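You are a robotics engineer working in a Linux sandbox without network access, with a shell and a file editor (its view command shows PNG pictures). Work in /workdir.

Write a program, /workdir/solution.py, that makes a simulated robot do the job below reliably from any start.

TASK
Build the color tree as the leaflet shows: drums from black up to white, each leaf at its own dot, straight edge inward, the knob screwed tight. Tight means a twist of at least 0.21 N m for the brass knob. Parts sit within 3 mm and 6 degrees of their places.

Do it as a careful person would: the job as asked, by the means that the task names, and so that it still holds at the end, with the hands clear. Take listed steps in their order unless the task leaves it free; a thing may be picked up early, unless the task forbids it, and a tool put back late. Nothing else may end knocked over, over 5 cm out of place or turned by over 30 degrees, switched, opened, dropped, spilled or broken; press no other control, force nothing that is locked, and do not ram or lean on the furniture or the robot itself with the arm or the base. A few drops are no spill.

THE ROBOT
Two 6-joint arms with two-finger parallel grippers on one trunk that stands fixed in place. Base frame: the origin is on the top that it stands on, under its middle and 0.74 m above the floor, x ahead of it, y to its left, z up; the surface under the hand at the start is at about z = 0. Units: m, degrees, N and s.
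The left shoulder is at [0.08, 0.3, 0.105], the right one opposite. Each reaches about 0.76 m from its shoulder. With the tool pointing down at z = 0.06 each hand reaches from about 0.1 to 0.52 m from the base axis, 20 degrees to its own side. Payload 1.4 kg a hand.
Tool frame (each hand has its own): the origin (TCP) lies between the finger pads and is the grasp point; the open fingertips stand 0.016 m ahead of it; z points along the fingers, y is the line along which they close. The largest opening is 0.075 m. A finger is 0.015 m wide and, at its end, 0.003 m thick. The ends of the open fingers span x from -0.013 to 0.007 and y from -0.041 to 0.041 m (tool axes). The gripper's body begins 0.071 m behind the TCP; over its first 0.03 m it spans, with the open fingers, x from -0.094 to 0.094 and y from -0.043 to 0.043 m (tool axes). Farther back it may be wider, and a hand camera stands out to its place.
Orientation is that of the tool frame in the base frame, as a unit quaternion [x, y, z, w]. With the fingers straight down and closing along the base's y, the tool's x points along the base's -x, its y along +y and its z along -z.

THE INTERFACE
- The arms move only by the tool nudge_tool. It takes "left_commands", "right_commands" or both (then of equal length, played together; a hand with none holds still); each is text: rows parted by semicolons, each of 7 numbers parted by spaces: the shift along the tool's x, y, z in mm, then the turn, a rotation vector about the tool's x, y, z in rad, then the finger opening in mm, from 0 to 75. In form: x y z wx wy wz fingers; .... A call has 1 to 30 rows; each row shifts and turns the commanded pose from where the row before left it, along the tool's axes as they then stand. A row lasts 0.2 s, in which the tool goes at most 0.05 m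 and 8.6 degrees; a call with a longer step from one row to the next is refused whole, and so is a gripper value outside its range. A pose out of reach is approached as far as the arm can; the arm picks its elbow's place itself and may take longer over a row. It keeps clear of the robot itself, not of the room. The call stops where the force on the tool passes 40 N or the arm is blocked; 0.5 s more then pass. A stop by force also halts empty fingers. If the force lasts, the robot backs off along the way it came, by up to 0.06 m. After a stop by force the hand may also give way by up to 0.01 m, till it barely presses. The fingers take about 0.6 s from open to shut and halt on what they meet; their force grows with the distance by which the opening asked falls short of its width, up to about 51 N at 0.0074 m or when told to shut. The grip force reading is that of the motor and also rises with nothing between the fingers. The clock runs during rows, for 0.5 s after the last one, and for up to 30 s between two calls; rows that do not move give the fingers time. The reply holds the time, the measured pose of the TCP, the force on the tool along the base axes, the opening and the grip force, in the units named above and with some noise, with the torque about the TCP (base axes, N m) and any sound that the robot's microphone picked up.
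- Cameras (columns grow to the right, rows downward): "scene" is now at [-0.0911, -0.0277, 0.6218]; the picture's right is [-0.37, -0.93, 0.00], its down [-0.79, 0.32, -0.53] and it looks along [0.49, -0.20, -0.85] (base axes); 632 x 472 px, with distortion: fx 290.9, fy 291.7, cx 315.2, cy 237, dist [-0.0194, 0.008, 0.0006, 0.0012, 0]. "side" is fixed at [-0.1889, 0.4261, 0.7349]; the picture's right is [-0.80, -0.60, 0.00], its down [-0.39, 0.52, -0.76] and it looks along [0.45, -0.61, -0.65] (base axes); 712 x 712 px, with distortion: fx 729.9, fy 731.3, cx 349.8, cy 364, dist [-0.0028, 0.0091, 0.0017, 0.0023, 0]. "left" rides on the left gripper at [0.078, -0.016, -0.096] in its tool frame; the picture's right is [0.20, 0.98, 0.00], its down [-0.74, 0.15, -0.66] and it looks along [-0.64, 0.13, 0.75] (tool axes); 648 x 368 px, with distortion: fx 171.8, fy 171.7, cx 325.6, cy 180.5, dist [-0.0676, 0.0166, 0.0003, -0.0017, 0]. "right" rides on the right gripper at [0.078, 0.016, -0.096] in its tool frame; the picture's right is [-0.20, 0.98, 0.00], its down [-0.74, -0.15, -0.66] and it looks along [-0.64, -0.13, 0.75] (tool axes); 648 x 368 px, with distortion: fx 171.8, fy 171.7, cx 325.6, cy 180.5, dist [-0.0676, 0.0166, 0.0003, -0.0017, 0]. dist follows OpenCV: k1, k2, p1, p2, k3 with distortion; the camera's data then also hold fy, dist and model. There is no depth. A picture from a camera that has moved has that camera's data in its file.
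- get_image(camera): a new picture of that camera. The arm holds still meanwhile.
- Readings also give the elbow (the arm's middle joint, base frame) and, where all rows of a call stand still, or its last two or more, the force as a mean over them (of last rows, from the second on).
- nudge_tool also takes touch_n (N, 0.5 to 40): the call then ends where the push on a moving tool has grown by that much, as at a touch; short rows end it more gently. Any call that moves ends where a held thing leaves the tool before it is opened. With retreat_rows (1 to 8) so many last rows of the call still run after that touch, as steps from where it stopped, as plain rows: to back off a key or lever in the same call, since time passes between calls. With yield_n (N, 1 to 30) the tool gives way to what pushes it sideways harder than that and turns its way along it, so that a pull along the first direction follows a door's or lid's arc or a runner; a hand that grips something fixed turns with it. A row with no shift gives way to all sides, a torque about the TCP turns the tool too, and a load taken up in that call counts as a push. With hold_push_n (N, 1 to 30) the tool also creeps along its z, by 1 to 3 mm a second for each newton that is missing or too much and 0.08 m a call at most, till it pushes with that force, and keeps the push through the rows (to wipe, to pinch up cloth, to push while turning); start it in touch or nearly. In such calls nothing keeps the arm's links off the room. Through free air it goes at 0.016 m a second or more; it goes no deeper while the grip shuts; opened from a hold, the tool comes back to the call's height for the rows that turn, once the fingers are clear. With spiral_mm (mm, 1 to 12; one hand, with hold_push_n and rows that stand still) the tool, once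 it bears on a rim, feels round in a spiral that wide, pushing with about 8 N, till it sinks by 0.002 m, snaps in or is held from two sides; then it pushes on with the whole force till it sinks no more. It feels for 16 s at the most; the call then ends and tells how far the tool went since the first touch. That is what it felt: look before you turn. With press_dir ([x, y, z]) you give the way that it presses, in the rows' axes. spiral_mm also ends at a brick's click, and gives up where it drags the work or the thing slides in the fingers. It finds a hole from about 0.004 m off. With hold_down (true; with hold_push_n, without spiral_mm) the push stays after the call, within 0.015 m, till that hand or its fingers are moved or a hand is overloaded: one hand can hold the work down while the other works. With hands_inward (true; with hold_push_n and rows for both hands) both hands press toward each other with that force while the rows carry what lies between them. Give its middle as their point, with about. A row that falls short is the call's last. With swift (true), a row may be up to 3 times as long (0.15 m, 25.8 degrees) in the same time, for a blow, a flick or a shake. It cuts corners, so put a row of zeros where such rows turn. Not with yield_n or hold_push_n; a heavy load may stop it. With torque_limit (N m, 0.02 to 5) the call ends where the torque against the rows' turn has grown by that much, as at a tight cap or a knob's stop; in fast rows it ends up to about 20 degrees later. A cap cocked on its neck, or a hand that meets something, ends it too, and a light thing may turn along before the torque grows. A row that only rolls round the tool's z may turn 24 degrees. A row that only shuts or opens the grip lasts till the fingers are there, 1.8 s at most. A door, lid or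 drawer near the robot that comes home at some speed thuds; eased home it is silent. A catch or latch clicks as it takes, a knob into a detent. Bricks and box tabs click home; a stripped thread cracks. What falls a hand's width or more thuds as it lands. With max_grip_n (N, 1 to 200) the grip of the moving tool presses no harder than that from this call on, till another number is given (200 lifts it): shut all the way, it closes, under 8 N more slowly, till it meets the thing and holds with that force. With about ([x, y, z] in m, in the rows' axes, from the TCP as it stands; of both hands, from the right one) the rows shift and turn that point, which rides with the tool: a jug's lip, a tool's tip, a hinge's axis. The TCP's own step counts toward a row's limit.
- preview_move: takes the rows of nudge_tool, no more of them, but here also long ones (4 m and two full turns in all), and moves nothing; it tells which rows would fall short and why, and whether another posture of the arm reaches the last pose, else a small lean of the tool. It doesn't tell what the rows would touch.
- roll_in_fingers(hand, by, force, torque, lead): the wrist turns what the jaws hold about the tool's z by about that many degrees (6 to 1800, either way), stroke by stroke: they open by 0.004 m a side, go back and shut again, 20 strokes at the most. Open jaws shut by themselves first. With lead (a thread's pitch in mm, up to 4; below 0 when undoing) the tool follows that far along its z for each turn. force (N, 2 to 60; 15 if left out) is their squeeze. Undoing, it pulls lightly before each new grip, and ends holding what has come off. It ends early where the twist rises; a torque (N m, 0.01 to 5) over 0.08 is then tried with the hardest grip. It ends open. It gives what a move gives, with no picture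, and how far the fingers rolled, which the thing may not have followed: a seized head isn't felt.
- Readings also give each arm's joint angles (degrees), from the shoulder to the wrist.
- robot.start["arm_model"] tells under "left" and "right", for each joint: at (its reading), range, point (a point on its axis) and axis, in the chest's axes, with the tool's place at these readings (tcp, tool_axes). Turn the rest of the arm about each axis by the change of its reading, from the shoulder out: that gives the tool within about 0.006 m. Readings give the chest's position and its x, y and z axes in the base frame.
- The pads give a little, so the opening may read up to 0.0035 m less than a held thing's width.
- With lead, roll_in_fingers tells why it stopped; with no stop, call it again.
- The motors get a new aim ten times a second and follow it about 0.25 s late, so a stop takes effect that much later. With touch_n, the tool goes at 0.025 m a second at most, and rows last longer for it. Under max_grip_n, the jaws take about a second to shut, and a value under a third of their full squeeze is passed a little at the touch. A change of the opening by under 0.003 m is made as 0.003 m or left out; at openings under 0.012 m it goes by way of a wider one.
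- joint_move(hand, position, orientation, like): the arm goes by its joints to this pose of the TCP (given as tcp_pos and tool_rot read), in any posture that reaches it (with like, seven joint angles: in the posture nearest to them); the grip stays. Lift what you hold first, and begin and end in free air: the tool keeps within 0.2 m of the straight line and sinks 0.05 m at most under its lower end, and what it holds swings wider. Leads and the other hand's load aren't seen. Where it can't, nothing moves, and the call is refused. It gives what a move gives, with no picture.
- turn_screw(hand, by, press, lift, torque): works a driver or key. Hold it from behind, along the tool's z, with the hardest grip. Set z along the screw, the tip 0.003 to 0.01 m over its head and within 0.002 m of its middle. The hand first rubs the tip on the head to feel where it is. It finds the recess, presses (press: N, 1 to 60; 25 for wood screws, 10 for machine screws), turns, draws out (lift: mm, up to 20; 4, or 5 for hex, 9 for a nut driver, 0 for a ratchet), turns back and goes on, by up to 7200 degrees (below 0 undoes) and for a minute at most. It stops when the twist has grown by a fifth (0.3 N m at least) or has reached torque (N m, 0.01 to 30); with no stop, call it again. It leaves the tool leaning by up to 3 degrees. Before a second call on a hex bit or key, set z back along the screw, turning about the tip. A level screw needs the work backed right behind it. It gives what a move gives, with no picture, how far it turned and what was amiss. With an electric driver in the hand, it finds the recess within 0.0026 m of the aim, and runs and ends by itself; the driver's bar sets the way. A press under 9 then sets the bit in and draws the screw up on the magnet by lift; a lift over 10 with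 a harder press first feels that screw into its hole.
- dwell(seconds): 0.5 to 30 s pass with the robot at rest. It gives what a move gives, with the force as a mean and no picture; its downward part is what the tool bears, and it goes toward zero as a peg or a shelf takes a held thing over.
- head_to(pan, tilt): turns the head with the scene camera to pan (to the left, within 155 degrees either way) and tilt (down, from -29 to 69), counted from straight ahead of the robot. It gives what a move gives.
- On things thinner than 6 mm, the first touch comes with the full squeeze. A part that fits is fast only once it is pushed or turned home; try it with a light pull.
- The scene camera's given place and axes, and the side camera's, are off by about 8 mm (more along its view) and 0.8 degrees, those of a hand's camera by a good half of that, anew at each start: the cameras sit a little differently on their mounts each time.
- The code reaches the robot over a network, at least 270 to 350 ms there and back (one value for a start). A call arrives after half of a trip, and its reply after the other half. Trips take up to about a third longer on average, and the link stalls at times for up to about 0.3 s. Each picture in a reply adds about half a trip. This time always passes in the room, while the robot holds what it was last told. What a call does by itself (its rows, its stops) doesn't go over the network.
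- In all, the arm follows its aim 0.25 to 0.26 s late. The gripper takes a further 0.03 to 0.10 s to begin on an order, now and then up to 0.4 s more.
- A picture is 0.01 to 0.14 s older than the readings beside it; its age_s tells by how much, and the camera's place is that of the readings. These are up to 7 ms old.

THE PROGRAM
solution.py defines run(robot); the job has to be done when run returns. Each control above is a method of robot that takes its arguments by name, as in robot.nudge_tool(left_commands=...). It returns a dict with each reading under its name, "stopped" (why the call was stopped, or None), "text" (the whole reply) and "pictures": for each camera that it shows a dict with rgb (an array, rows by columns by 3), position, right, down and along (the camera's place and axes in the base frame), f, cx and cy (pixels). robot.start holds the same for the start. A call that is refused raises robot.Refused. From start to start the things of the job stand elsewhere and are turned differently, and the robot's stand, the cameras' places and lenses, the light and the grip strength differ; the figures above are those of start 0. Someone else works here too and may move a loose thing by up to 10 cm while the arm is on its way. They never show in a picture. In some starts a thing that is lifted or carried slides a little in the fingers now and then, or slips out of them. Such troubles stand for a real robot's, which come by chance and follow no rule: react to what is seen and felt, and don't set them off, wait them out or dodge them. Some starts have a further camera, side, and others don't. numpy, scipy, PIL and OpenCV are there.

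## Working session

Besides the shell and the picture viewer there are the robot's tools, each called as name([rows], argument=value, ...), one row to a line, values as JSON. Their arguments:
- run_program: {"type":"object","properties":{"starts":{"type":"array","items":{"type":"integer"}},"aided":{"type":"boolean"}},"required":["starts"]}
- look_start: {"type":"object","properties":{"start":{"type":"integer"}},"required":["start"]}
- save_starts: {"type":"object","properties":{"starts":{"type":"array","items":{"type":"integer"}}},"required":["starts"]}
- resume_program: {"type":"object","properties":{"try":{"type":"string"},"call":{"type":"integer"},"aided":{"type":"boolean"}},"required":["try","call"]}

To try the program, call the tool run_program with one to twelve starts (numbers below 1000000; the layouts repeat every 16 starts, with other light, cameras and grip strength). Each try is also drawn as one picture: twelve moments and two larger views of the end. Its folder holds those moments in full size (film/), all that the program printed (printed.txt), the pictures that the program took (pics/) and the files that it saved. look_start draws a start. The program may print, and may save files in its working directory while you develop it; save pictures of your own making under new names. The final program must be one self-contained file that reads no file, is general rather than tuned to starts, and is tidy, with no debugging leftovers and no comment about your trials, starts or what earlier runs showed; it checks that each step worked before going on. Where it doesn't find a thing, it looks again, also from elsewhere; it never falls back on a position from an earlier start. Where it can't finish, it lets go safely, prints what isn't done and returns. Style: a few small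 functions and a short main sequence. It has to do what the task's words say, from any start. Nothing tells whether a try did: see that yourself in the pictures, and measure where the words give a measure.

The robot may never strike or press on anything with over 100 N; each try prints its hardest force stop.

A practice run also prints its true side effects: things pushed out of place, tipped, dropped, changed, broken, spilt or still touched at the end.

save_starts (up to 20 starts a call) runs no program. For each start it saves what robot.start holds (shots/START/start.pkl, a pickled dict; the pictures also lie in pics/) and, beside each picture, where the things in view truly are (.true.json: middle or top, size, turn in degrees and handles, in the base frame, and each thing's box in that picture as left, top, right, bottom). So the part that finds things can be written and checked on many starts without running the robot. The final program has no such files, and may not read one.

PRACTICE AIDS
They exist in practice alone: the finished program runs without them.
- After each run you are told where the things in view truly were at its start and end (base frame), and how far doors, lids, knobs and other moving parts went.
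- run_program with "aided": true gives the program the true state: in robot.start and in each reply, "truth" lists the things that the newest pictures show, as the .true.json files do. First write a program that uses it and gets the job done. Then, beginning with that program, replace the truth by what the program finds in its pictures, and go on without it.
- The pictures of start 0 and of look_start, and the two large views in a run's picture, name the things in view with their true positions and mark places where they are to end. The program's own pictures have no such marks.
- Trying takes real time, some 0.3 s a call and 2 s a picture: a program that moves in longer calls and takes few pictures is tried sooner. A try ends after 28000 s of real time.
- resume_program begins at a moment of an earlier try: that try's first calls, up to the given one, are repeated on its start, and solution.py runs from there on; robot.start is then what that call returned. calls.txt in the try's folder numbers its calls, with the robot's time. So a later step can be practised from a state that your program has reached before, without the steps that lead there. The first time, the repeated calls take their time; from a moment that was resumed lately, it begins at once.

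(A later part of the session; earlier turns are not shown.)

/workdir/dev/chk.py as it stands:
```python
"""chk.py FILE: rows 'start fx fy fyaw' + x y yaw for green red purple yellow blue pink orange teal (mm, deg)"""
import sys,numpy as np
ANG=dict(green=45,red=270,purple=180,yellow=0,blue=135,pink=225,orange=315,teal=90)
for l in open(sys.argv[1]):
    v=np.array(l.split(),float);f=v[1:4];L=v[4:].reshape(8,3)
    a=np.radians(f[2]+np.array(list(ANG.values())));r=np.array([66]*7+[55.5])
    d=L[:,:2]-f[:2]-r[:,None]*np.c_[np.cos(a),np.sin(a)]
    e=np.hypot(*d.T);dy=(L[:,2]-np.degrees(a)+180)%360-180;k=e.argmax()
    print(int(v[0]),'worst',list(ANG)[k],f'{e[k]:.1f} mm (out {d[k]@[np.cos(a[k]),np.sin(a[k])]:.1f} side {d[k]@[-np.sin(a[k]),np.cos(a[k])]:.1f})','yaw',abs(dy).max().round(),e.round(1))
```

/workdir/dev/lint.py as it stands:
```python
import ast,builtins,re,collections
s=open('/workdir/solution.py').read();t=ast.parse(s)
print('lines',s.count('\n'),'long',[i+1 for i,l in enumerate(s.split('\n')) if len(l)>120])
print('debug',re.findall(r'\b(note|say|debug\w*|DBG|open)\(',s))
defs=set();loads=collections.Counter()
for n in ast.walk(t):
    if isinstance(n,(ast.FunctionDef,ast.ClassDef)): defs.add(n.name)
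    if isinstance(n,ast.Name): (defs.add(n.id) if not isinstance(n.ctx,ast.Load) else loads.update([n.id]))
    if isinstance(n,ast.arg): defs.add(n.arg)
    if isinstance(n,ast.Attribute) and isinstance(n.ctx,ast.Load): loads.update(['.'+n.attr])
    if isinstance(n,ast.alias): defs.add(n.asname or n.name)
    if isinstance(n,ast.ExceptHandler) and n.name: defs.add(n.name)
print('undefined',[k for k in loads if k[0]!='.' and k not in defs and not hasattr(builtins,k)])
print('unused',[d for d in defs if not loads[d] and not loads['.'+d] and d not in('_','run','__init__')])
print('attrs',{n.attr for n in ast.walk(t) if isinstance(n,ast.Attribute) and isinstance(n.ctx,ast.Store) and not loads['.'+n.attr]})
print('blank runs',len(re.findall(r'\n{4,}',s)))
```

run_program(starts=[190,191,192,193,194,195,196,197,198,199,200,201])

```text
start 190: the program ran to its end; ended at 1924 s after 770 calls; force stops 0; side effects: none; picture: runs/053_start190/film.png
truly, at the start (base frame, m): color tree foot middle [0.304, 0.154, 0.087], turned 89.0 degrees; black drum middle [0.246, -0.038, 0.016], turned -165.0 degrees; dark grey drum middle [0.167, 0.356, 0.014], turned 23.0 degrees; light grey drum middle [0.192, -0.183, 0.016], turned 11.0 degrees; white drum middle [0.24, 0.376, 0.015], turned -30.0 degrees; green hue leaf middle [0.403, 0.454, 0.075], turned 6.0 degrees; red hue leaf middle [0.408, 0.408, 0.076], turned 6.0 degrees; purple hue leaf middle [0.413, 0.362, 0.076], turned 6.0 degrees; yellow hue leaf middle [0.418, 0.317, 0.075], turned 6.0 degrees; blue hue leaf middle [0.385, -0.048, 0.076], turned -13.0 degrees; pink hue leaf middle [0.375, -0.093, 0.075], turned -13.0 degrees; orange hue leaf middle [0.365, -0.138, 0.075], turned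 -13.0 degrees; teal hue leaf middle [0.344, -0.18, 0.075], turned -13.0 degrees; top disc middle [-0.004, 0.461, 0.007], turned 28.0 degrees; brass knob middle [0.213, -0.25, 0.009], turned -15.0 degrees; leaf holder middle [0.39, 0.383, 0.012], turned -84.0 degrees
truly, at the end (base frame, m): color tree foot middle [0.296, 0.155, 0.087], turned -22.0 degrees; black drum middle [0.296, 0.154, 0.041], turned 120.0 degrees; dark grey drum middle [0.296, 0.155, 0.071], turned 58.0 degrees; light grey drum middle [0.296, 0.155, 0.101], turned -26.0 degrees; white drum middle [0.296, 0.155, 0.131], turned 135.0 degrees; green hue leaf middle [0.357, 0.181, 0.078], turned 23.0 degrees; red hue leaf middle [0.272, 0.094, 0.078], turned -112.0 degrees; purple hue leaf middle [0.235, 0.179, 0.078], turned 158.0 degrees; yellow hue leaf middle [0.358, 0.131, 0.078], turned -22.0 degrees; blue hue leaf middle [0.27, 0.215, 0.078], turned 113.0 degrees; pink hue leaf middle [0.236, 0.129, 0.078], turned -157.0 degrees; orange hue leaf middle [0.323, 0.094, 0.078], turned -67.0 degrees; teal hue leaf middle [0.316, 0.206, 0.078], turned 68.0 degrees; top disc middle [0.296, 0.155, 0.153], turned -146.0 degrees; brass knob middle [0.296, 0.155, 0.169], turned 40.0 degrees; leaf holder middle [0.385, 0.377, 0.012], turned -81.0 degrees
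The colour tree is built.

start 191: the program ran to its end; ended at 2338 s after 939 calls; force stops 0; side effects: none; picture: runs/053_start191/film.png
truly, at the start (base frame, m): color tree foot middle [0.249, -0.181, 0.087], turned -3.0 degrees; black drum middle [-0.049, -0.25, 0.016], turned -38.0 degrees; dark grey drum middle [0.113, 0.046, 0.014], turned -34.0 degrees; light grey drum middle [0.057, -0.464, 0.016], turned 16.0 degrees; white drum middle [0.039, -0.141, 0.015], turned 88.0 degrees; green hue leaf middle [0.336, 0.112, 0.075], turned -3.0 degrees; red hue leaf middle [0.333, 0.067, 0.076], turned -3.0 degrees; purple hue leaf middle [0.331, 0.021, 0.076], turned -3.0 degrees; yellow hue leaf middle [0.33, -0.025, 0.075], turned -3.0 degrees; blue hue leaf middle [0.296, -0.36, 0.076], turned -15.0 degrees; pink hue leaf middle [0.283, -0.405, 0.075], turned -15.0 degrees; orange hue leaf middle [0.271, -0.449, 0.075], turned -15.0 degrees; teal hue leaf middle [0.249, -0.491, 0.075], turned -15.0 degrees; top disc middle [0.073, 0.154, 0.007], turned -32.0 degrees; brass knob middle [-0.014, -0.423, 0.009], turned -84.0 degrees; leaf holder middle [0.257, -0.421, 0.012], turned -105.0 degrees
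truly, at the end (base frame, m): color tree foot middle [0.241, -0.183, 0.087], turned -164.0 degrees; black drum middle [0.241, -0.183, 0.042], turned -51.0 degrees; dark grey drum middle [0.241, -0.183, 0.071], turned -137.0 degrees; light grey drum middle [0.241, -0.184, 0.101], turned -24.0 degrees; white drum middle [0.242, -0.184, 0.131], turned -111.0 degrees; green hue leaf middle [0.209, -0.241, 0.078], turned -119.0 degrees; red hue leaf middle [0.224, -0.12, 0.078], turned 106.0 degrees; purple hue leaf middle [0.305, -0.166, 0.078], turned 16.0 degrees; yellow hue leaf middle [0.178, -0.202, 0.078], turned -164.0 degrees; blue hue leaf middle [0.299, -0.216, 0.078], turned -29.0 degrees; pink hue leaf middle [0.274, -0.126, 0.078], turned 61.0 degrees; orange hue leaf middle [0.184, -0.151, 0.078], turned 151.0 degrees; teal hue leaf middle [0.256, -0.237, 0.078], turned -74.0 degrees; top disc middle [0.241, -0.184, 0.153], turned -63.0 degrees; brass knob middle [0.241, -0.183, 0.169], turned 121.0 degrees; leaf holder middle [0.257, -0.421, 0.012], turned -105.0 degrees
Trouble: the right arm cannot get there
The colour tree is built.

start 192: the program ran to its end; ended at 1962 s after 777 calls; force stops 0; side effects: none; picture: runs/053_start192/film.png
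truly, at the start (base frame, m): color tree foot middle [0.284, -0.171, 0.087], turned 177.0 degrees; black drum middle [0.264, -0.345, 0.016], turned 128.0 degrees; dark grey drum middle [0.125, 0.059, 0.014], turned 165.0 degrees; light grey drum middle [0.25, -0.424, 0.016], turned 37.0 degrees; white drum middle [0.23, -0.03, 0.015], turned 175.0 degrees; green hue leaf middle [0.425, 0.122, 0.075], turned 24.0 degrees; red hue leaf middle [0.444, 0.08, 0.076], turned 24.0 degrees; purple hue leaf middle [0.463, 0.039, 0.076], turned 24.0 degrees; yellow hue leaf middle [0.482, -0.003, 0.075], turned 24.0 degrees; blue hue leaf middle [0.376, -0.348, 0.076], turned 35.0 degrees; pink hue leaf middle [0.404, -0.387, 0.075], turned 34.0 degrees; orange hue leaf middle [0.43, -0.423, 0.075], turned 35.0 degrees; teal hue leaf middle [0.448, -0.467, 0.075], turned 35.0 degrees; top disc middle [0.238, 0.185, 0.007], turned -54.0 degrees; brass knob middle [0.296, -0.579, 0.009], turned 91.0 degrees; leaf holder middle [0.434, 0.051, 0.012], turned -66.0 degrees
truly, at the end (base frame, m): color tree foot middle [0.278, -0.172, 0.087], turned -162.0 degrees; black drum middle [0.278, -0.172, 0.041], turned -141.0 degrees; dark grey drum middle [0.277, -0.171, 0.071], turned -120.0 degrees; light grey drum middle [0.278, -0.172, 0.101], turned 127.0 degrees; white drum middle [0.277, -0.171, 0.131], turned 134.0 degrees; green hue leaf middle [0.248, -0.231, 0.078], turned -117.0 degrees; red hue leaf middle [0.257, -0.109, 0.078], turned 108.0 degrees; purple hue leaf middle [0.34, -0.151, 0.078], turned 18.0 degrees; yellow hue leaf middle [0.215, -0.192, 0.078], turned -162.0 degrees; blue hue leaf middle [0.337, -0.201, 0.078], turned -27.0 degrees; pink hue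 leaf middle [0.307, -0.112, 0.078], turned 64.0 degrees; orange hue leaf middle [0.219, -0.142, 0.078], turned 153.0 degrees; teal hue leaf middle [0.295, -0.224, 0.078], turned -72.0 degrees; top disc middle [0.277, -0.171, 0.153], turned -43.0 degrees; brass knob middle [0.278, -0.172, 0.169], turned -98.0 degrees; set square middle [0.069, 0.619, 0.187], turned 104.0 degrees
The colour tree is built.

start 193: the program ran to its end; ended at 1947 s after 785 calls; force stops 0; side effects: none; picture: runs/053_start193/film.png
truly, at the start (base frame, m): color tree foot middle [0.361, 0.021, 0.087], turned 168.0 degrees; black drum middle [0.231, -0.156, 0.016], turned 64.0 degrees; dark grey drum middle [0.227, 0.193, 0.014], turned -80.0 degrees; light grey drum middle [0.145, -0.219, 0.016], turned 146.0 degrees; white drum middle [0.188, 0.12, 0.015], turned -34.0 degrees; green hue leaf middle [0.386, 0.323, 0.075], turned 2.0 degrees; red hue leaf middle [0.387, 0.277, 0.076], turned 2.0 degrees; purple hue leaf middle [0.389, 0.231, 0.076], turned 2.0 degrees; yellow hue leaf middle [0.391, 0.185, 0.075], turned 2.0 degrees; blue hue leaf middle [0.472, -0.14, 0.076], turned -1.0 degrees; pink hue leaf middle [0.472, -0.185, 0.075], turned -1.0 degrees; orange hue leaf middle [0.471, -0.232, 0.075], turned -1.0 degrees; teal hue leaf middle [0.46, -0.283, 0.075], turned -1.0 degrees; top disc middle [0.256, 0.312, 0.007], turned 62.0 degrees; brass knob middle [0.313, -0.173, 0.009], turned -155.0 degrees; leaf holder middle [0.367, 0.253, 0.012], turned -88.0 degrees
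truly, at the end (base frame, m): color tree foot middle [0.349, 0.025, 0.087], turned -131.0 degrees; black drum middle [0.348, 0.025, 0.041], turned 92.0 degrees; dark grey drum middle [0.349, 0.025, 0.071], turned -15.0 degrees; light grey drum middle [0.349, 0.025, 0.101], turned -56.0 degrees; white drum middle [0.349, 0.026, 0.131], turned 2.0 degrees; green hue leaf middle [0.353, -0.04, 0.078], turned -86.0 degrees; red hue leaf middle [0.299, 0.069, 0.078], turned 139.0 degrees; purple hue leaf middle [0.392, 0.075, 0.078], turned 49.0 degrees; yellow hue leaf middle [0.305, -0.024, 0.078], turned -131.0 degrees; blue hue leaf middle [0.415, 0.03, 0.078], turned 4.0 degrees; pink hue leaf middle [0.344, 0.091, 0.078], turned 94.0 degrees; orange hue leaf middle [0.283, 0.021, 0.078], turned -176.0 degrees; teal hue leaf middle [0.39, -0.011, 0.078], turned -41.0 degrees; top disc middle [0.349, 0.026, 0.153], turned 109.0 degrees; brass knob middle [0.349, 0.025, 0.169], turned -73.0 degrees; leaf holder middle [0.367, 0.253, 0.012], turned -88.0 degrees
Trouble: the black drum is not where it was
The colour tree is built.

start 194: the program ran to its end; ended at 2086 s after 836 calls; force stops 0; side effects: none; picture: runs/053_start194/film.png
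truly, at the start (base frame, m): color tree foot middle [0.401, -0.156, 0.087], turned 179.0 degrees; black drum middle [0.2, -0.158, 0.016], turned -107.0 degrees; dark grey drum middle [0.168, 0.097, 0.014], turned 144.0 degrees; light grey drum middle [0.24, -0.275, 0.016], turned -3.0 degrees; white drum middle [0.2, -0.039, 0.015], turned -178.0 degrees; green hue leaf middle [0.401, 0.142, 0.075], turned 8.0 degrees; red hue leaf middle [0.408, 0.096, 0.076], turned 8.0 degrees; purple hue leaf middle [0.414, 0.051, 0.076], turned 8.0 degrees; yellow hue leaf middle [0.421, 0.005, 0.075], turned 8.0 degrees; blue hue leaf middle [0.378, -0.362, 0.076], turned -2.0 degrees; pink hue leaf middle [0.376, -0.408, 0.075], turned -2.0 degrees; orange hue leaf middle [0.374, -0.454, 0.075], turned -2.0 degrees; teal hue leaf middle [0.361, -0.499, 0.075], turned -2.0 degrees; top disc middle [0.177, 0.209, 0.007], turned 155.0 degrees; brass knob middle [0.219, -0.423, 0.009], turned -82.0 degrees; leaf holder middle [0.39, 0.071, 0.012], turned -82.0 degrees
truly, at the end (base frame, m): color tree foot middle [0.389, -0.159, 0.087], turned -134.0 degrees; black drum middle [0.388, -0.159, 0.041], turned -32.0 degrees; dark grey drum middle [0.389, -0.159, 0.071], turned 138.0 degrees; light grey drum middle [0.389, -0.159, 0.101], turned 118.0 degrees; white drum middle [0.389, -0.159, 0.131], turned -172.0 degrees; green hue leaf middle [0.39, -0.225, 0.078], turned -89.0 degrees; red hue leaf middle [0.341, -0.114, 0.078], turned 137.0 degrees; purple hue leaf middle [0.434, -0.111, 0.078], turned 46.0 degrees; yellow hue leaf middle [0.343, -0.207, 0.078], turned -134.0 degrees; blue hue leaf middle [0.454, -0.157, 0.078], turned 1.0 degrees; pink hue leaf middle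 [0.387, -0.093, 0.078], turned 91.0 degrees; orange hue leaf middle [0.322, -0.161, 0.078], turned -179.0 degrees; teal hue leaf middle [0.429, -0.197, 0.078], turned -44.0 degrees; top disc middle [0.389, -0.159, 0.153], turned 40.0 degrees; brass knob middle [0.389, -0.159, 0.169], turned 61.0 degrees; set square middle [0.069, 0.669, 0.187], turned 104.0 degrees
Trouble: the purple leaf slipped out of the fingers
The colour tree is built.

start 195: the program ran to its end; ended at 2170 s after 860 calls; force stops 0; side effects: none; picture: runs/053_start195/film.png
truly, at the start (base frame, m): color tree foot middle [0.281, -0.037, 0.087], turned -70.0 degrees; black drum middle [0.018, -0.141, 0.016], turned 93.0 degrees; dark grey drum middle [0.017, 0.156, 0.014], turned 24.0 degrees; light grey drum middle [0.096, -0.165, 0.016], turned -121.0 degrees; white drum middle [0.101, 0.003, 0.015], turned 148.0 degrees; green hue leaf middle [0.335, 0.286, 0.075], turned 7.0 degrees; red hue leaf middle [0.34, 0.24, 0.076], turned 7.0 degrees; purple hue leaf middle [0.345, 0.201, 0.076], turned 7.0 degrees; yellow hue leaf middle [0.35, 0.155, 0.075], turned 7.0 degrees; blue hue leaf middle [0.346, -0.257, 0.076], turned 30.0 degrees; pink hue leaf middle [0.369, -0.297, 0.075], turned 30.0 degrees; orange hue leaf middle [0.391, -0.337, 0.075], turned 30.0 degrees; teal hue leaf middle [0.405, -0.382, 0.075], turned 30.0 degrees; top disc middle [0.215, 0.293, 0.007], turned -141.0 degrees; brass knob middle [0.152, -0.342, 0.009], turned -82.0 degrees; leaf holder middle [0.321, 0.221, 0.012], turned -83.0 degrees
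truly, at the end (base frame, m): color tree foot middle [0.27, -0.035, 0.087], turned 151.0 degrees; black drum middle [0.27, -0.035, 0.041], turned 43.0 degrees; dark grey drum middle [0.27, -0.035, 0.071], turned -130.0 degrees; light grey drum middle [0.27, -0.036, 0.101], turned 149.0 degrees; white drum middle [0.27, -0.036, 0.131], turned 96.0 degrees; green hue leaf middle [0.207, -0.054, 0.078], turned -164.0 degrees; red hue leaf middle [0.302, 0.022, 0.078], turned 61.0 degrees; purple hue leaf middle [0.328, -0.068, 0.078], turned -29.0 degrees; yellow hue leaf middle [0.212, -0.003, 0.078], turned 151.0 degrees; blue hue leaf middle [0.288, -0.099, 0.078], turned -74.0 degrees; pink hue leaf middle [0.333, -0.017, 0.078], turned 16.0 degrees; orange hue leaf middle [0.252, 0.028, 0.078], turned 106.0 degrees; teal hue leaf middle [0.243, -0.084, 0.078], turned -119.0 degrees; top disc middle [0.27, -0.035, 0.153], turned 87.0 degrees; brass knob middle [0.27, -0.035, 0.169], turned 160.0 degrees; leaf holder middle [0.321, 0.221, 0.012], turned -83.0 degrees
Trouble: the right arm cannot get there
Trouble: the right arm cannot get there
The colour tree is built.

start 196: the program ran to its end; ended at 1878 s after 750 calls; force stops 0; side effects: none; picture: runs/053_start196/film.png
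truly, at the start (base frame, m): color tree foot middle [0.375, -0.037, 0.087], turned -177.0 degrees; black drum middle [0.198, -0.189, 0.016], turned -34.0 degrees; dark grey drum middle [0.266, 0.145, 0.014], turned -94.0 degrees; light grey drum middle [0.265, -0.23, 0.016], turned 171.0 degrees; white drum middle [0.189, 0.09, 0.015], turned 33.0 degrees; green hue leaf middle [0.48, 0.256, 0.075], turned -12.0 degrees; red hue leaf middle [0.471, 0.211, 0.076], turned -12.0 degrees; purple hue leaf middle [0.461, 0.166, 0.076], turned -12.0 degrees; yellow hue leaf middle [0.452, 0.121, 0.075], turned -12.0 degrees; blue hue leaf middle [0.457, -0.226, 0.076], turned -23.0 degrees; pink hue leaf middle [0.44, -0.269, 0.075], turned -23.0 degrees; orange hue leaf middle [0.422, -0.311, 0.075], turned -23.0 degrees; teal hue leaf middle [0.394, -0.349, 0.075], turned -23.0 degrees; top disc middle [0.255, 0.34, 0.007], turned -93.0 degrees; brass knob middle [0.203, -0.331, 0.009], turned -13.0 degrees; leaf holder middle [0.445, 0.192, 0.012], turned -102.0 degrees
truly, at the end (base frame, m): color tree foot middle [0.365, -0.043, 0.087], turned -97.0 degrees; black drum middle [0.364, -0.043, 0.041], turned 92.0 degrees; dark grey drum middle [0.364, -0.043, 0.071], turned -50.0 degrees; light grey drum middle [0.364, -0.043, 0.101], turned -87.0 degrees; white drum middle [0.364, -0.043, 0.131], turned 82.0 degrees; green hue leaf middle [0.405, -0.096, 0.078], turned -52.0 degrees; red hue leaf middle [0.299, -0.035, 0.078], turned 172.0 degrees; purple hue leaf middle [0.373, 0.022, 0.078], turned 82.0 degrees; yellow hue leaf middle [0.356, -0.109, 0.078], turned -97.0 degrees; blue hue leaf middle [0.417, -0.004, 0.078], turned 37.0 degrees; pink hue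 leaf middle [0.324, 0.009, 0.078], turned 128.0 degrees; orange hue leaf middle [0.312, -0.084, 0.078], turned -142.0 degrees; teal hue leaf middle [0.419, -0.051, 0.078], turned -7.0 degrees; top disc middle [0.364, -0.043, 0.153], turned -28.0 degrees; brass knob middle [0.365, -0.043, 0.169], turned 107.0 degrees; leaf holder middle [0.411, -0.281, 0.012], turned -113.0 degrees
Trouble: the white drum is not where it was
The colour tree is built.

start 197: the program ran to its end; ended at 1976 s after 790 calls; force stops 0; side effects: none; picture: runs/053_start197/film.png
truly, at the start (base frame, m): color tree foot middle [0.412, -0.213, 0.087], turned 6.0 degrees; black drum middle [0.252, -0.422, 0.016], turned 137.0 degrees; dark grey drum middle [0.101, -0.044, 0.014], turned 120.0 degrees; light grey drum middle [0.185, -0.45, 0.016], turned 172.0 degrees; white drum middle [0.227, -0.179, 0.015], turned 14.0 degrees; green hue leaf middle [0.448, 0.109, 0.075], turned -11.0 degrees; red hue leaf middle [0.438, 0.064, 0.076], turned -11.0 degrees; purple hue leaf middle [0.43, 0.018, 0.076], turned -11.0 degrees; yellow hue leaf middle [0.421, -0.027, 0.075], turned -11.0 degrees; blue hue leaf middle [0.399, -0.387, 0.076], turned -7.0 degrees; pink hue leaf middle [0.394, -0.433, 0.075], turned -7.0 degrees; orange hue leaf middle [0.389, -0.479, 0.075], turned -7.0 degrees; teal hue leaf middle [0.373, -0.523, 0.075], turned -7.0 degrees; top disc middle [0.122, -0.181, 0.007], turned -138.0 degrees; brass knob middle [0.116, -0.474, 0.009], turned -137.0 degrees; leaf holder middle [0.413, 0.045, 0.012], turned -101.0 degrees
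truly, at the end (base frame, m): color tree foot middle [0.401, -0.217, 0.087], turned -141.0 degrees; black drum middle [0.401, -0.217, 0.041], turned 105.0 degrees; dark grey drum middle [0.401, -0.217, 0.071], turned -146.0 degrees; light grey drum middle [0.401, -0.217, 0.101], turned -179.0 degrees; white drum middle [0.401, -0.217, 0.131], turned 163.0 degrees; green hue leaf middle [0.394, -0.282, 0.078], turned -96.0 degrees; red hue leaf middle [0.36, -0.166, 0.078], turned 129.0 degrees; purple hue leaf middle [0.452, -0.175, 0.078], turned 39.0 degrees; yellow hue leaf middle [0.35, -0.258, 0.078], turned -141.0 degrees; blue hue leaf middle [0.467, -0.223, 0.078], turned -6.0 degrees; pink hue leaf middle [0.408, -0.151, 0.078], turned 84.0 degrees; orange hue leaf middle [0.335, -0.21, 0.078], turned 174.0 degrees; teal hue leaf middle [0.436, -0.26, 0.078], turned -51.0 degrees; top disc middle [0.401, -0.216, 0.153], turned 161.0 degrees; brass knob middle [0.401, -0.217, 0.169], turned -10.0 degrees; set square middle [0.069, 0.619, 0.187], turned 104.0 degrees
The colour tree is built.

start 198: the program ran to its end; ended at 1914 s after 792 calls; force stops 0; side effects: none; picture: runs/053_start198/film.png
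truly, at the start (base frame, m): color tree foot middle [0.414, -0.006, 0.087], turned 179.0 degrees; black drum middle [0.168, -0.127, 0.016], turned 113.0 degrees; dark grey drum middle [0.254, 0.148, 0.014], turned -54.0 degrees; light grey drum middle [0.194, -0.25, 0.016], turned -49.0 degrees; white drum middle [0.173, 0.108, 0.015], turned -77.0 degrees; green hue leaf middle [0.453, 0.345, 0.075], turned -15.0 degrees; red hue leaf middle [0.441, 0.301, 0.076], turned -15.0 degrees; purple hue leaf middle [0.429, 0.256, 0.076], turned -15.0 degrees; yellow hue leaf middle [0.418, 0.212, 0.075], turned -15.0 degrees; blue hue leaf middle [0.311, -0.211, 0.076], turned 8.0 degrees; pink hue leaf middle [0.318, -0.256, 0.075], turned 8.0 degrees; orange hue leaf middle [0.324, -0.3, 0.075], turned 7.0 degrees; teal hue leaf middle [0.32, -0.348, 0.075], turned 8.0 degrees; top disc middle [0.294, 0.379, 0.007], turned 65.0 degrees; brass knob middle [0.141, -0.324, 0.009], turned 60.0 degrees; leaf holder middle [0.3, -0.282, 0.012], turned -82.0 degrees
truly, at the end (base frame, m): color tree foot middle [0.403, -0.012, 0.087], turned -104.0 degrees; black drum middle [0.403, -0.012, 0.041], turned -147.0 degrees; dark grey drum middle [0.403, -0.012, 0.071], turned 47.0 degrees; light grey drum middle [0.403, -0.012, 0.101], turned 74.0 degrees; white drum middle [0.403, -0.012, 0.131], turned -33.0 degrees; green hue leaf middle [0.437, -0.069, 0.078], turned -59.0 degrees; red hue leaf middle [0.339, 0.004, 0.078], turned 166.0 degrees; purple hue leaf middle [0.419, 0.052, 0.078], turned 76.0 degrees; yellow hue leaf middle [0.387, -0.076, 0.078], turned -104.0 degrees; blue hue leaf middle [0.459, 0.022, 0.078], turned 31.0 degrees; pink hue leaf middle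 [0.369, 0.045, 0.078], turned 121.0 degrees; orange hue leaf middle [0.346, -0.046, 0.078], turned -149.0 degrees; teal hue leaf middle [0.457, -0.026, 0.078], turned -14.0 degrees; top disc middle [0.403, -0.012, 0.153], turned 120.0 degrees; brass knob middle [0.403, -0.012, 0.169], turned -42.0 degrees; leaf holder middle [0.3, -0.282, 0.012], turned -82.0 degrees
The colour tree is built.

start 199: the program ran to its end; ended at 1928 s after 781 calls; force stops 0; side effects: none; picture: runs/053_start199/film.png
truly, at the start (base frame, m): color tree foot middle [0.294, -0.16, 0.087], turned -176.0 degrees; black drum middle [0.294, -0.411, 0.016], turned 91.0 degrees; dark grey drum middle [0.255, 0.068, 0.014], turned 175.0 degrees; light grey drum middle [0.282, -0.307, 0.016], turned -97.0 degrees; white drum middle [0.184, -0.009, 0.015], turned 32.0 degrees; green hue leaf middle [0.415, 0.155, 0.075], turned 16.0 degrees; red hue leaf middle [0.427, 0.111, 0.076], turned 16.0 degrees; purple hue leaf middle [0.44, 0.067, 0.076], turned 16.0 degrees; yellow hue leaf middle [0.453, 0.023, 0.075], turned 16.0 degrees; blue hue leaf middle [0.423, -0.348, 0.076], turned 14.0 degrees; pink hue leaf middle [0.434, -0.392, 0.075], turned 14.0 degrees; orange hue leaf middle [0.445, -0.437, 0.075], turned 14.0 degrees; teal hue leaf middle [0.446, -0.484, 0.075], turned 14.0 degrees; top disc middle [0.223, 0.202, 0.007], turned -86.0 degrees; brass knob middle [0.14, -0.479, 0.009], turned -39.0 degrees; leaf holder middle [0.413, 0.083, 0.012], turned -74.0 degrees
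truly, at the end (base frame, m): color tree foot middle [0.286, -0.16, 0.087], turned -161.0 degrees; black drum middle [0.286, -0.16, 0.041], turned 170.0 degrees; dark grey drum middle [0.286, -0.16, 0.071], turned 157.0 degrees; light grey drum middle [0.286, -0.16, 0.101], turned -131.0 degrees; white drum middle [0.286, -0.16, 0.131], turned 10.0 degrees; green hue leaf middle [0.257, -0.219, 0.078], turned -116.0 degrees; red hue leaf middle [0.265, -0.097, 0.078], turned 109.0 degrees; purple hue leaf middle [0.349, -0.139, 0.078], turned 19.0 degrees; yellow hue leaf middle [0.224, -0.181, 0.078], turned -161.0 degrees; blue hue leaf middle [0.345, -0.189, 0.078], turned -26.0 degrees; pink hue leaf middle [0.315, -0.101, 0.078], turned 64.0 degrees; orange hue leaf middle [0.227, -0.13, 0.078], turned 154.0 degrees; teal hue leaf middle [0.304, -0.212, 0.078], turned -71.0 degrees; top disc middle [0.286, -0.16, 0.153], turned -88.0 degrees; brass knob middle [0.286, -0.16, 0.169], turned 128.0 degrees; leaf holder middle [0.419, -0.42, 0.012], turned -76.0 degrees
The colour tree is built.

start 200: the program ran to its end; ended at 2041 s after 853 calls; force stops 0; side effects: none; picture: runs/053_start200/film.png
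truly, at the start (base frame, m): color tree foot middle [0.253, -0.093, 0.087], turned 5.0 degrees; black drum middle [0.226, -0.294, 0.016], turned -97.0 degrees; dark grey drum middle [0.134, 0.123, 0.014], turned -153.0 degrees; light grey drum middle [0.197, -0.416, 0.016], turned 57.0 degrees; white drum middle [0.175, 0.056, 0.015], turned -156.0 degrees; green hue leaf middle [0.496, 0.23, 0.075], turned -19.0 degrees; red hue leaf middle [0.481, 0.186, 0.076], turned -19.0 degrees; purple hue leaf middle [0.466, 0.143, 0.076], turned -19.0 degrees; yellow hue leaf middle [0.452, 0.099, 0.075], turned -19.0 degrees; blue hue leaf middle [0.447, -0.296, 0.076], turned -18.0 degrees; pink hue leaf middle [0.433, -0.34, 0.075], turned -18.0 degrees; orange hue leaf middle [0.419, -0.384, 0.075], turned -18.0 degrees; teal hue leaf middle [0.395, -0.424, 0.075], turned -18.0 degrees; top disc middle [0.188, 0.318, 0.007], turned -63.0 degrees; brass knob middle [0.229, -0.48, 0.009], turned 23.0 degrees; leaf holder middle [0.454, 0.171, 0.012], turned -109.0 degrees
truly, at the end (base frame, m): color tree foot middle [0.244, -0.101, 0.087], turned -158.0 degrees; black drum middle [0.244, -0.101, 0.041], turned -146.0 degrees; dark grey drum middle [0.244, -0.1, 0.071], turned -9.0 degrees; light grey drum middle [0.244, -0.1, 0.101], turned 49.0 degrees; white drum middle [0.244, -0.101, 0.131], turned 17.0 degrees; green hue leaf middle [0.218, -0.161, 0.078], turned -113.0 degrees; red hue leaf middle [0.219, -0.04, 0.078], turned 112.0 degrees; purple hue leaf middle [0.305, -0.076, 0.078], turned 22.0 degrees; yellow hue leaf middle [0.183, -0.125, 0.078], turned -158.0 degrees; blue hue leaf middle [0.305, -0.126, 0.078], turned -23.0 degrees; pink hue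 leaf middle [0.269, -0.04, 0.078], turned 67.0 degrees; orange hue leaf middle [0.183, -0.075, 0.078], turned 157.0 degrees; teal hue leaf middle [0.265, -0.152, 0.078], turned -68.0 degrees; top disc middle [0.244, -0.1, 0.153], turned -146.0 degrees; brass knob middle [0.244, -0.101, 0.169], turned -153.0 degrees; set square middle [0.069, 0.719, 0.187], turned 104.0 degrees
Trouble: the black drum slipped out of the fingers
Trouble: the foot is not where it was
The colour tree is built.

start 201: the program ran to its end; ended at 1886 s after 758 calls; force stops 0; side effects: none; picture: runs/053_start201/film.png
truly, at the start (base frame, m): color tree foot middle [0.361, -0.081, 0.087], turned -97.0 degrees; black drum middle [0.247, -0.236, 0.016], turned 155.0 degrees; dark grey drum middle [0.251, 0.134, 0.014], turned -21.0 degrees; light grey drum middle [0.165, -0.258, 0.016], turned 30.0 degrees; white drum middle [0.154, -0.007, 0.015], turned 98.0 degrees; green hue leaf middle [0.378, 0.256, 0.075], turned 2.0 degrees; red hue leaf middle [0.379, 0.21, 0.076], turned 2.0 degrees; purple hue leaf middle [0.38, 0.165, 0.076], turned 2.0 degrees; yellow hue leaf middle [0.382, 0.119, 0.075], turned 2.0 degrees; blue hue leaf middle [0.326, -0.318, 0.076], turned 19.0 degrees; pink hue leaf middle [0.341, -0.361, 0.075], turned 19.0 degrees; orange hue leaf middle [0.356, -0.404, 0.075], turned 19.0 degrees; teal hue leaf middle [0.361, -0.451, 0.075], turned 19.0 degrees; top disc middle [0.169, 0.158, 0.007], turned -101.0 degrees; brass knob middle [0.189, -0.458, 0.009], turned -159.0 degrees; leaf holder middle [0.359, 0.187, 0.012], turned -88.0 degrees
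truly, at the end (base frame, m): color tree foot middle [0.349, -0.086, 0.087], turned -136.0 degrees; black drum middle [0.35, -0.086, 0.041], turned 143.0 degrees; dark grey drum middle [0.349, -0.085, 0.071], turned -97.0 degrees; light grey drum middle [0.349, -0.086, 0.101], turned 74.0 degrees; white drum middle [0.349, -0.086, 0.131], turned 22.0 degrees; green hue leaf middle [0.348, -0.152, 0.078], turned -91.0 degrees; red hue leaf middle [0.303, -0.038, 0.078], turned 134.0 degrees; purple hue leaf middle [0.396, -0.04, 0.078], turned 44.0 degrees; yellow hue leaf middle [0.302, -0.132, 0.078], turned -136.0 degrees; blue hue leaf middle [0.415, -0.087, 0.078], turned -1.0 degrees; pink hue leaf middle [0.35, -0.02, 0.078], turned 89.0 degrees; orange hue leaf middle [0.283, -0.085, 0.078], turned 179.0 degrees; teal hue leaf middle [0.388, -0.126, 0.078], turned -46.0 degrees; top disc middle [0.349, -0.086, 0.153], turned -168.0 degrees; brass knob middle [0.349, -0.086, 0.169], turned 14.0 degrees; leaf holder middle [0.328, -0.39, 0.012], turned -71.0 degrees
Trouble: the dark grey drum is not where it was
The colour tree is built.
```

```bash
cd /workdir && cmp solution.py solution_052.py && cmp solution.py runs/053_start201/solution.py && echo same && python3 dev/lint.py | head -8; grep -nE "open\(|imread|imwrite|pickle|truth|DBG" solution.py | head; cat > /tmp/r053.txt <<'E'
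190 296 155 -22 357 181 23 272 94 -112 235 179 158 358 131 -22 270 215 113 236 129 -157 323 94 -67 316 206 68
191 241 -183 -164 209 -241 -119 224 -120 106 305 -166 16 178 -202 -164 299 -216 -29 274 -126 61 184 -151 151 256 -237 -74
192 278 -172 -162 248 -231 -117 257 -109 108 340 -151 18 215 -192 -162 337 -201 -27 307 -112 64 219 -142 153 295 -224 -72
193 349 25 -131 353 -40 -86 299 69 139 392 75 49 305 -24 -131 415 30 4 344 91 94 283 21 -176 390 -11 -41
194 389 -159 -134 390 -225 -89 341 -114 137 434 -111 46 343 -207 -134 454 -157 1 387 -93 91 322 -161 -179 429 -197 -44
195 270 -35 151 207 -54 -164 302 22 61 328 -68 -29 212 -3 151 288 -99 -74 333 -17 16 252 28 106 243 -84 -119
196 365 -43 -97 405 -96 -52 299 -35 172 373 22 82 356 -109 -97 417 -4 37 324 9 128 312 -84 -142 419 -51 -7
197 401 -217 -141 394 -282 -96 360 -166 129 452 -175 39 350 -258 -141 467 -223 -6 408 -151 84 335 -210 174 436 -260 -51
198 403 -12 -104 437 -69 -59 339 4 166 419 52 76 387 -76 -104 459 22 31 369 45 121 346 -46 -149 457 -26 -14
199 286 -160 -161 257 -219 -116 265 -97 109 349 -139 19 224 -181 -161 345 -189 -26 315 -101 64 227 -130 154 304 -212 -71
200 244 -101 -158 218 -161 -113 219 -40 112 305 -76 22 183 -125 -158 305 -126 -23 269 -40 67 183 -75 157 265 -152 -68
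201 349 -86 -136 348 -152 -91 303 -38 134 396 -40 44 302 -132 -136 415 -87 -1 350 -20 89 283 -85 179 388 -126 -46
E
python3 dev/chk.py /tmp/r053.txt | head -14; python3 - <<'E'
import cv2,glob,numpy as np
ims=[]
for n in range(190,202):
    f=sorted(glob.glob(f'runs/053_start{n}/film/*'))
    m=cv2.imread(f'runs/053_start{n}/film.png')[400:600,986:1254]
    m=cv2.resize(m,None,fx=1.3,fy=1.3,interpolation=cv2.INTER_CUBIC);cv2.putText(m,str(n),(4,16),0,.6,(0,255,255),2);ims.append(m)
cv2.imwrite('v/a.png',np.vstack([np.hstack(ims[i:i+4]) for i in (0,4,8)]))
E
```

```text
same
lines 2275 long []
debug []
undefined []
unused []
attrs set()
blank runs 0
190 worst orange 1.2 mm (out 0.7 side 1.0) yaw 0.0 [0.3 0.7 0.7 1.1 0.8 0.8 1.2 0.9]
191 worst purple 1.3 mm (out 0.2 side -1.3) yaw 0.0 [0.3 1.3 1.3 0.9 1.  1.2 0.7 0.7]
192 worst pink 1.5 mm (out 0.6 side 1.4) yaw 1.0 [0.2 0.6 1.  0.5 1.  1.5 0.2 0.8]
193 worst yellow 1.1 mm (out -0.2 side -1.1) yaw 0.0 [1.  0.7 0.4 1.1 0.4 0.4 0.6 1. ]
194 worst orange 1.3 mm (out 1.0 side 0.8) yaw 1.0 [0.2 1.  1.  0.5 1.3 0.8 1.3 0.6]
195 worst purple 1.0 mm (out 0.7 side -0.7) yaw 0.0 [0.9 0.7 1.  0.3 0.6 0.5 0.5 0.5]
196 worst teal 1.6 mm (out -0.9 side -1.4) yaw 1.0 [1.2 0.5 0.5 1.1 1.6 0.4 1.1 1.6]
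197 worst blue 1.0 mm (out 0.3 side 0.9) yaw 0.0 [0.6 0.6 0.5 0.6 1.  0.4 0.4 0.2]
198 worst teal 0.6 mm (out 0.3 side -0.5) yaw 0.0 [0.4 0.1 0.1 0.1 0.6 0.4 0.4 0.6]
199 worst orange 1.1 mm (out 0.2 side -1.1) yaw 0.0 [0.3 0.8 0.8 0.6 0.3 0.3 1.1 0.5]
200 worst blue 0.8 mm (out -0.1 side 0.8) yaw 0.0 [0.8 0.3 0.3 0.7 0.8 0.8 0.3 0.5]
201 worst red 0.5 mm (out 0.5 side -0.3) yaw 0.0 [0.2 0.5 0.5 0.5 0.2 0.2 0.2 0.5]
```

View /workdir/v/a.png

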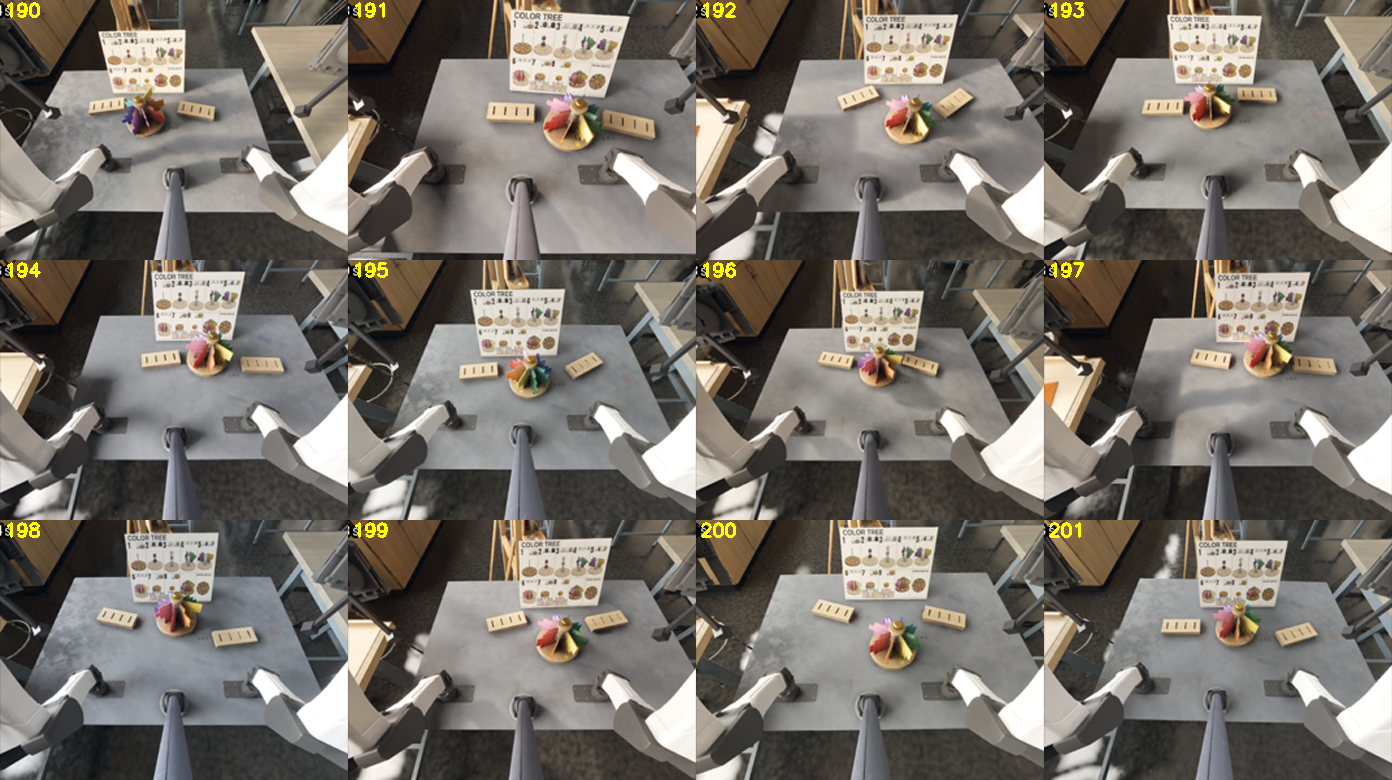

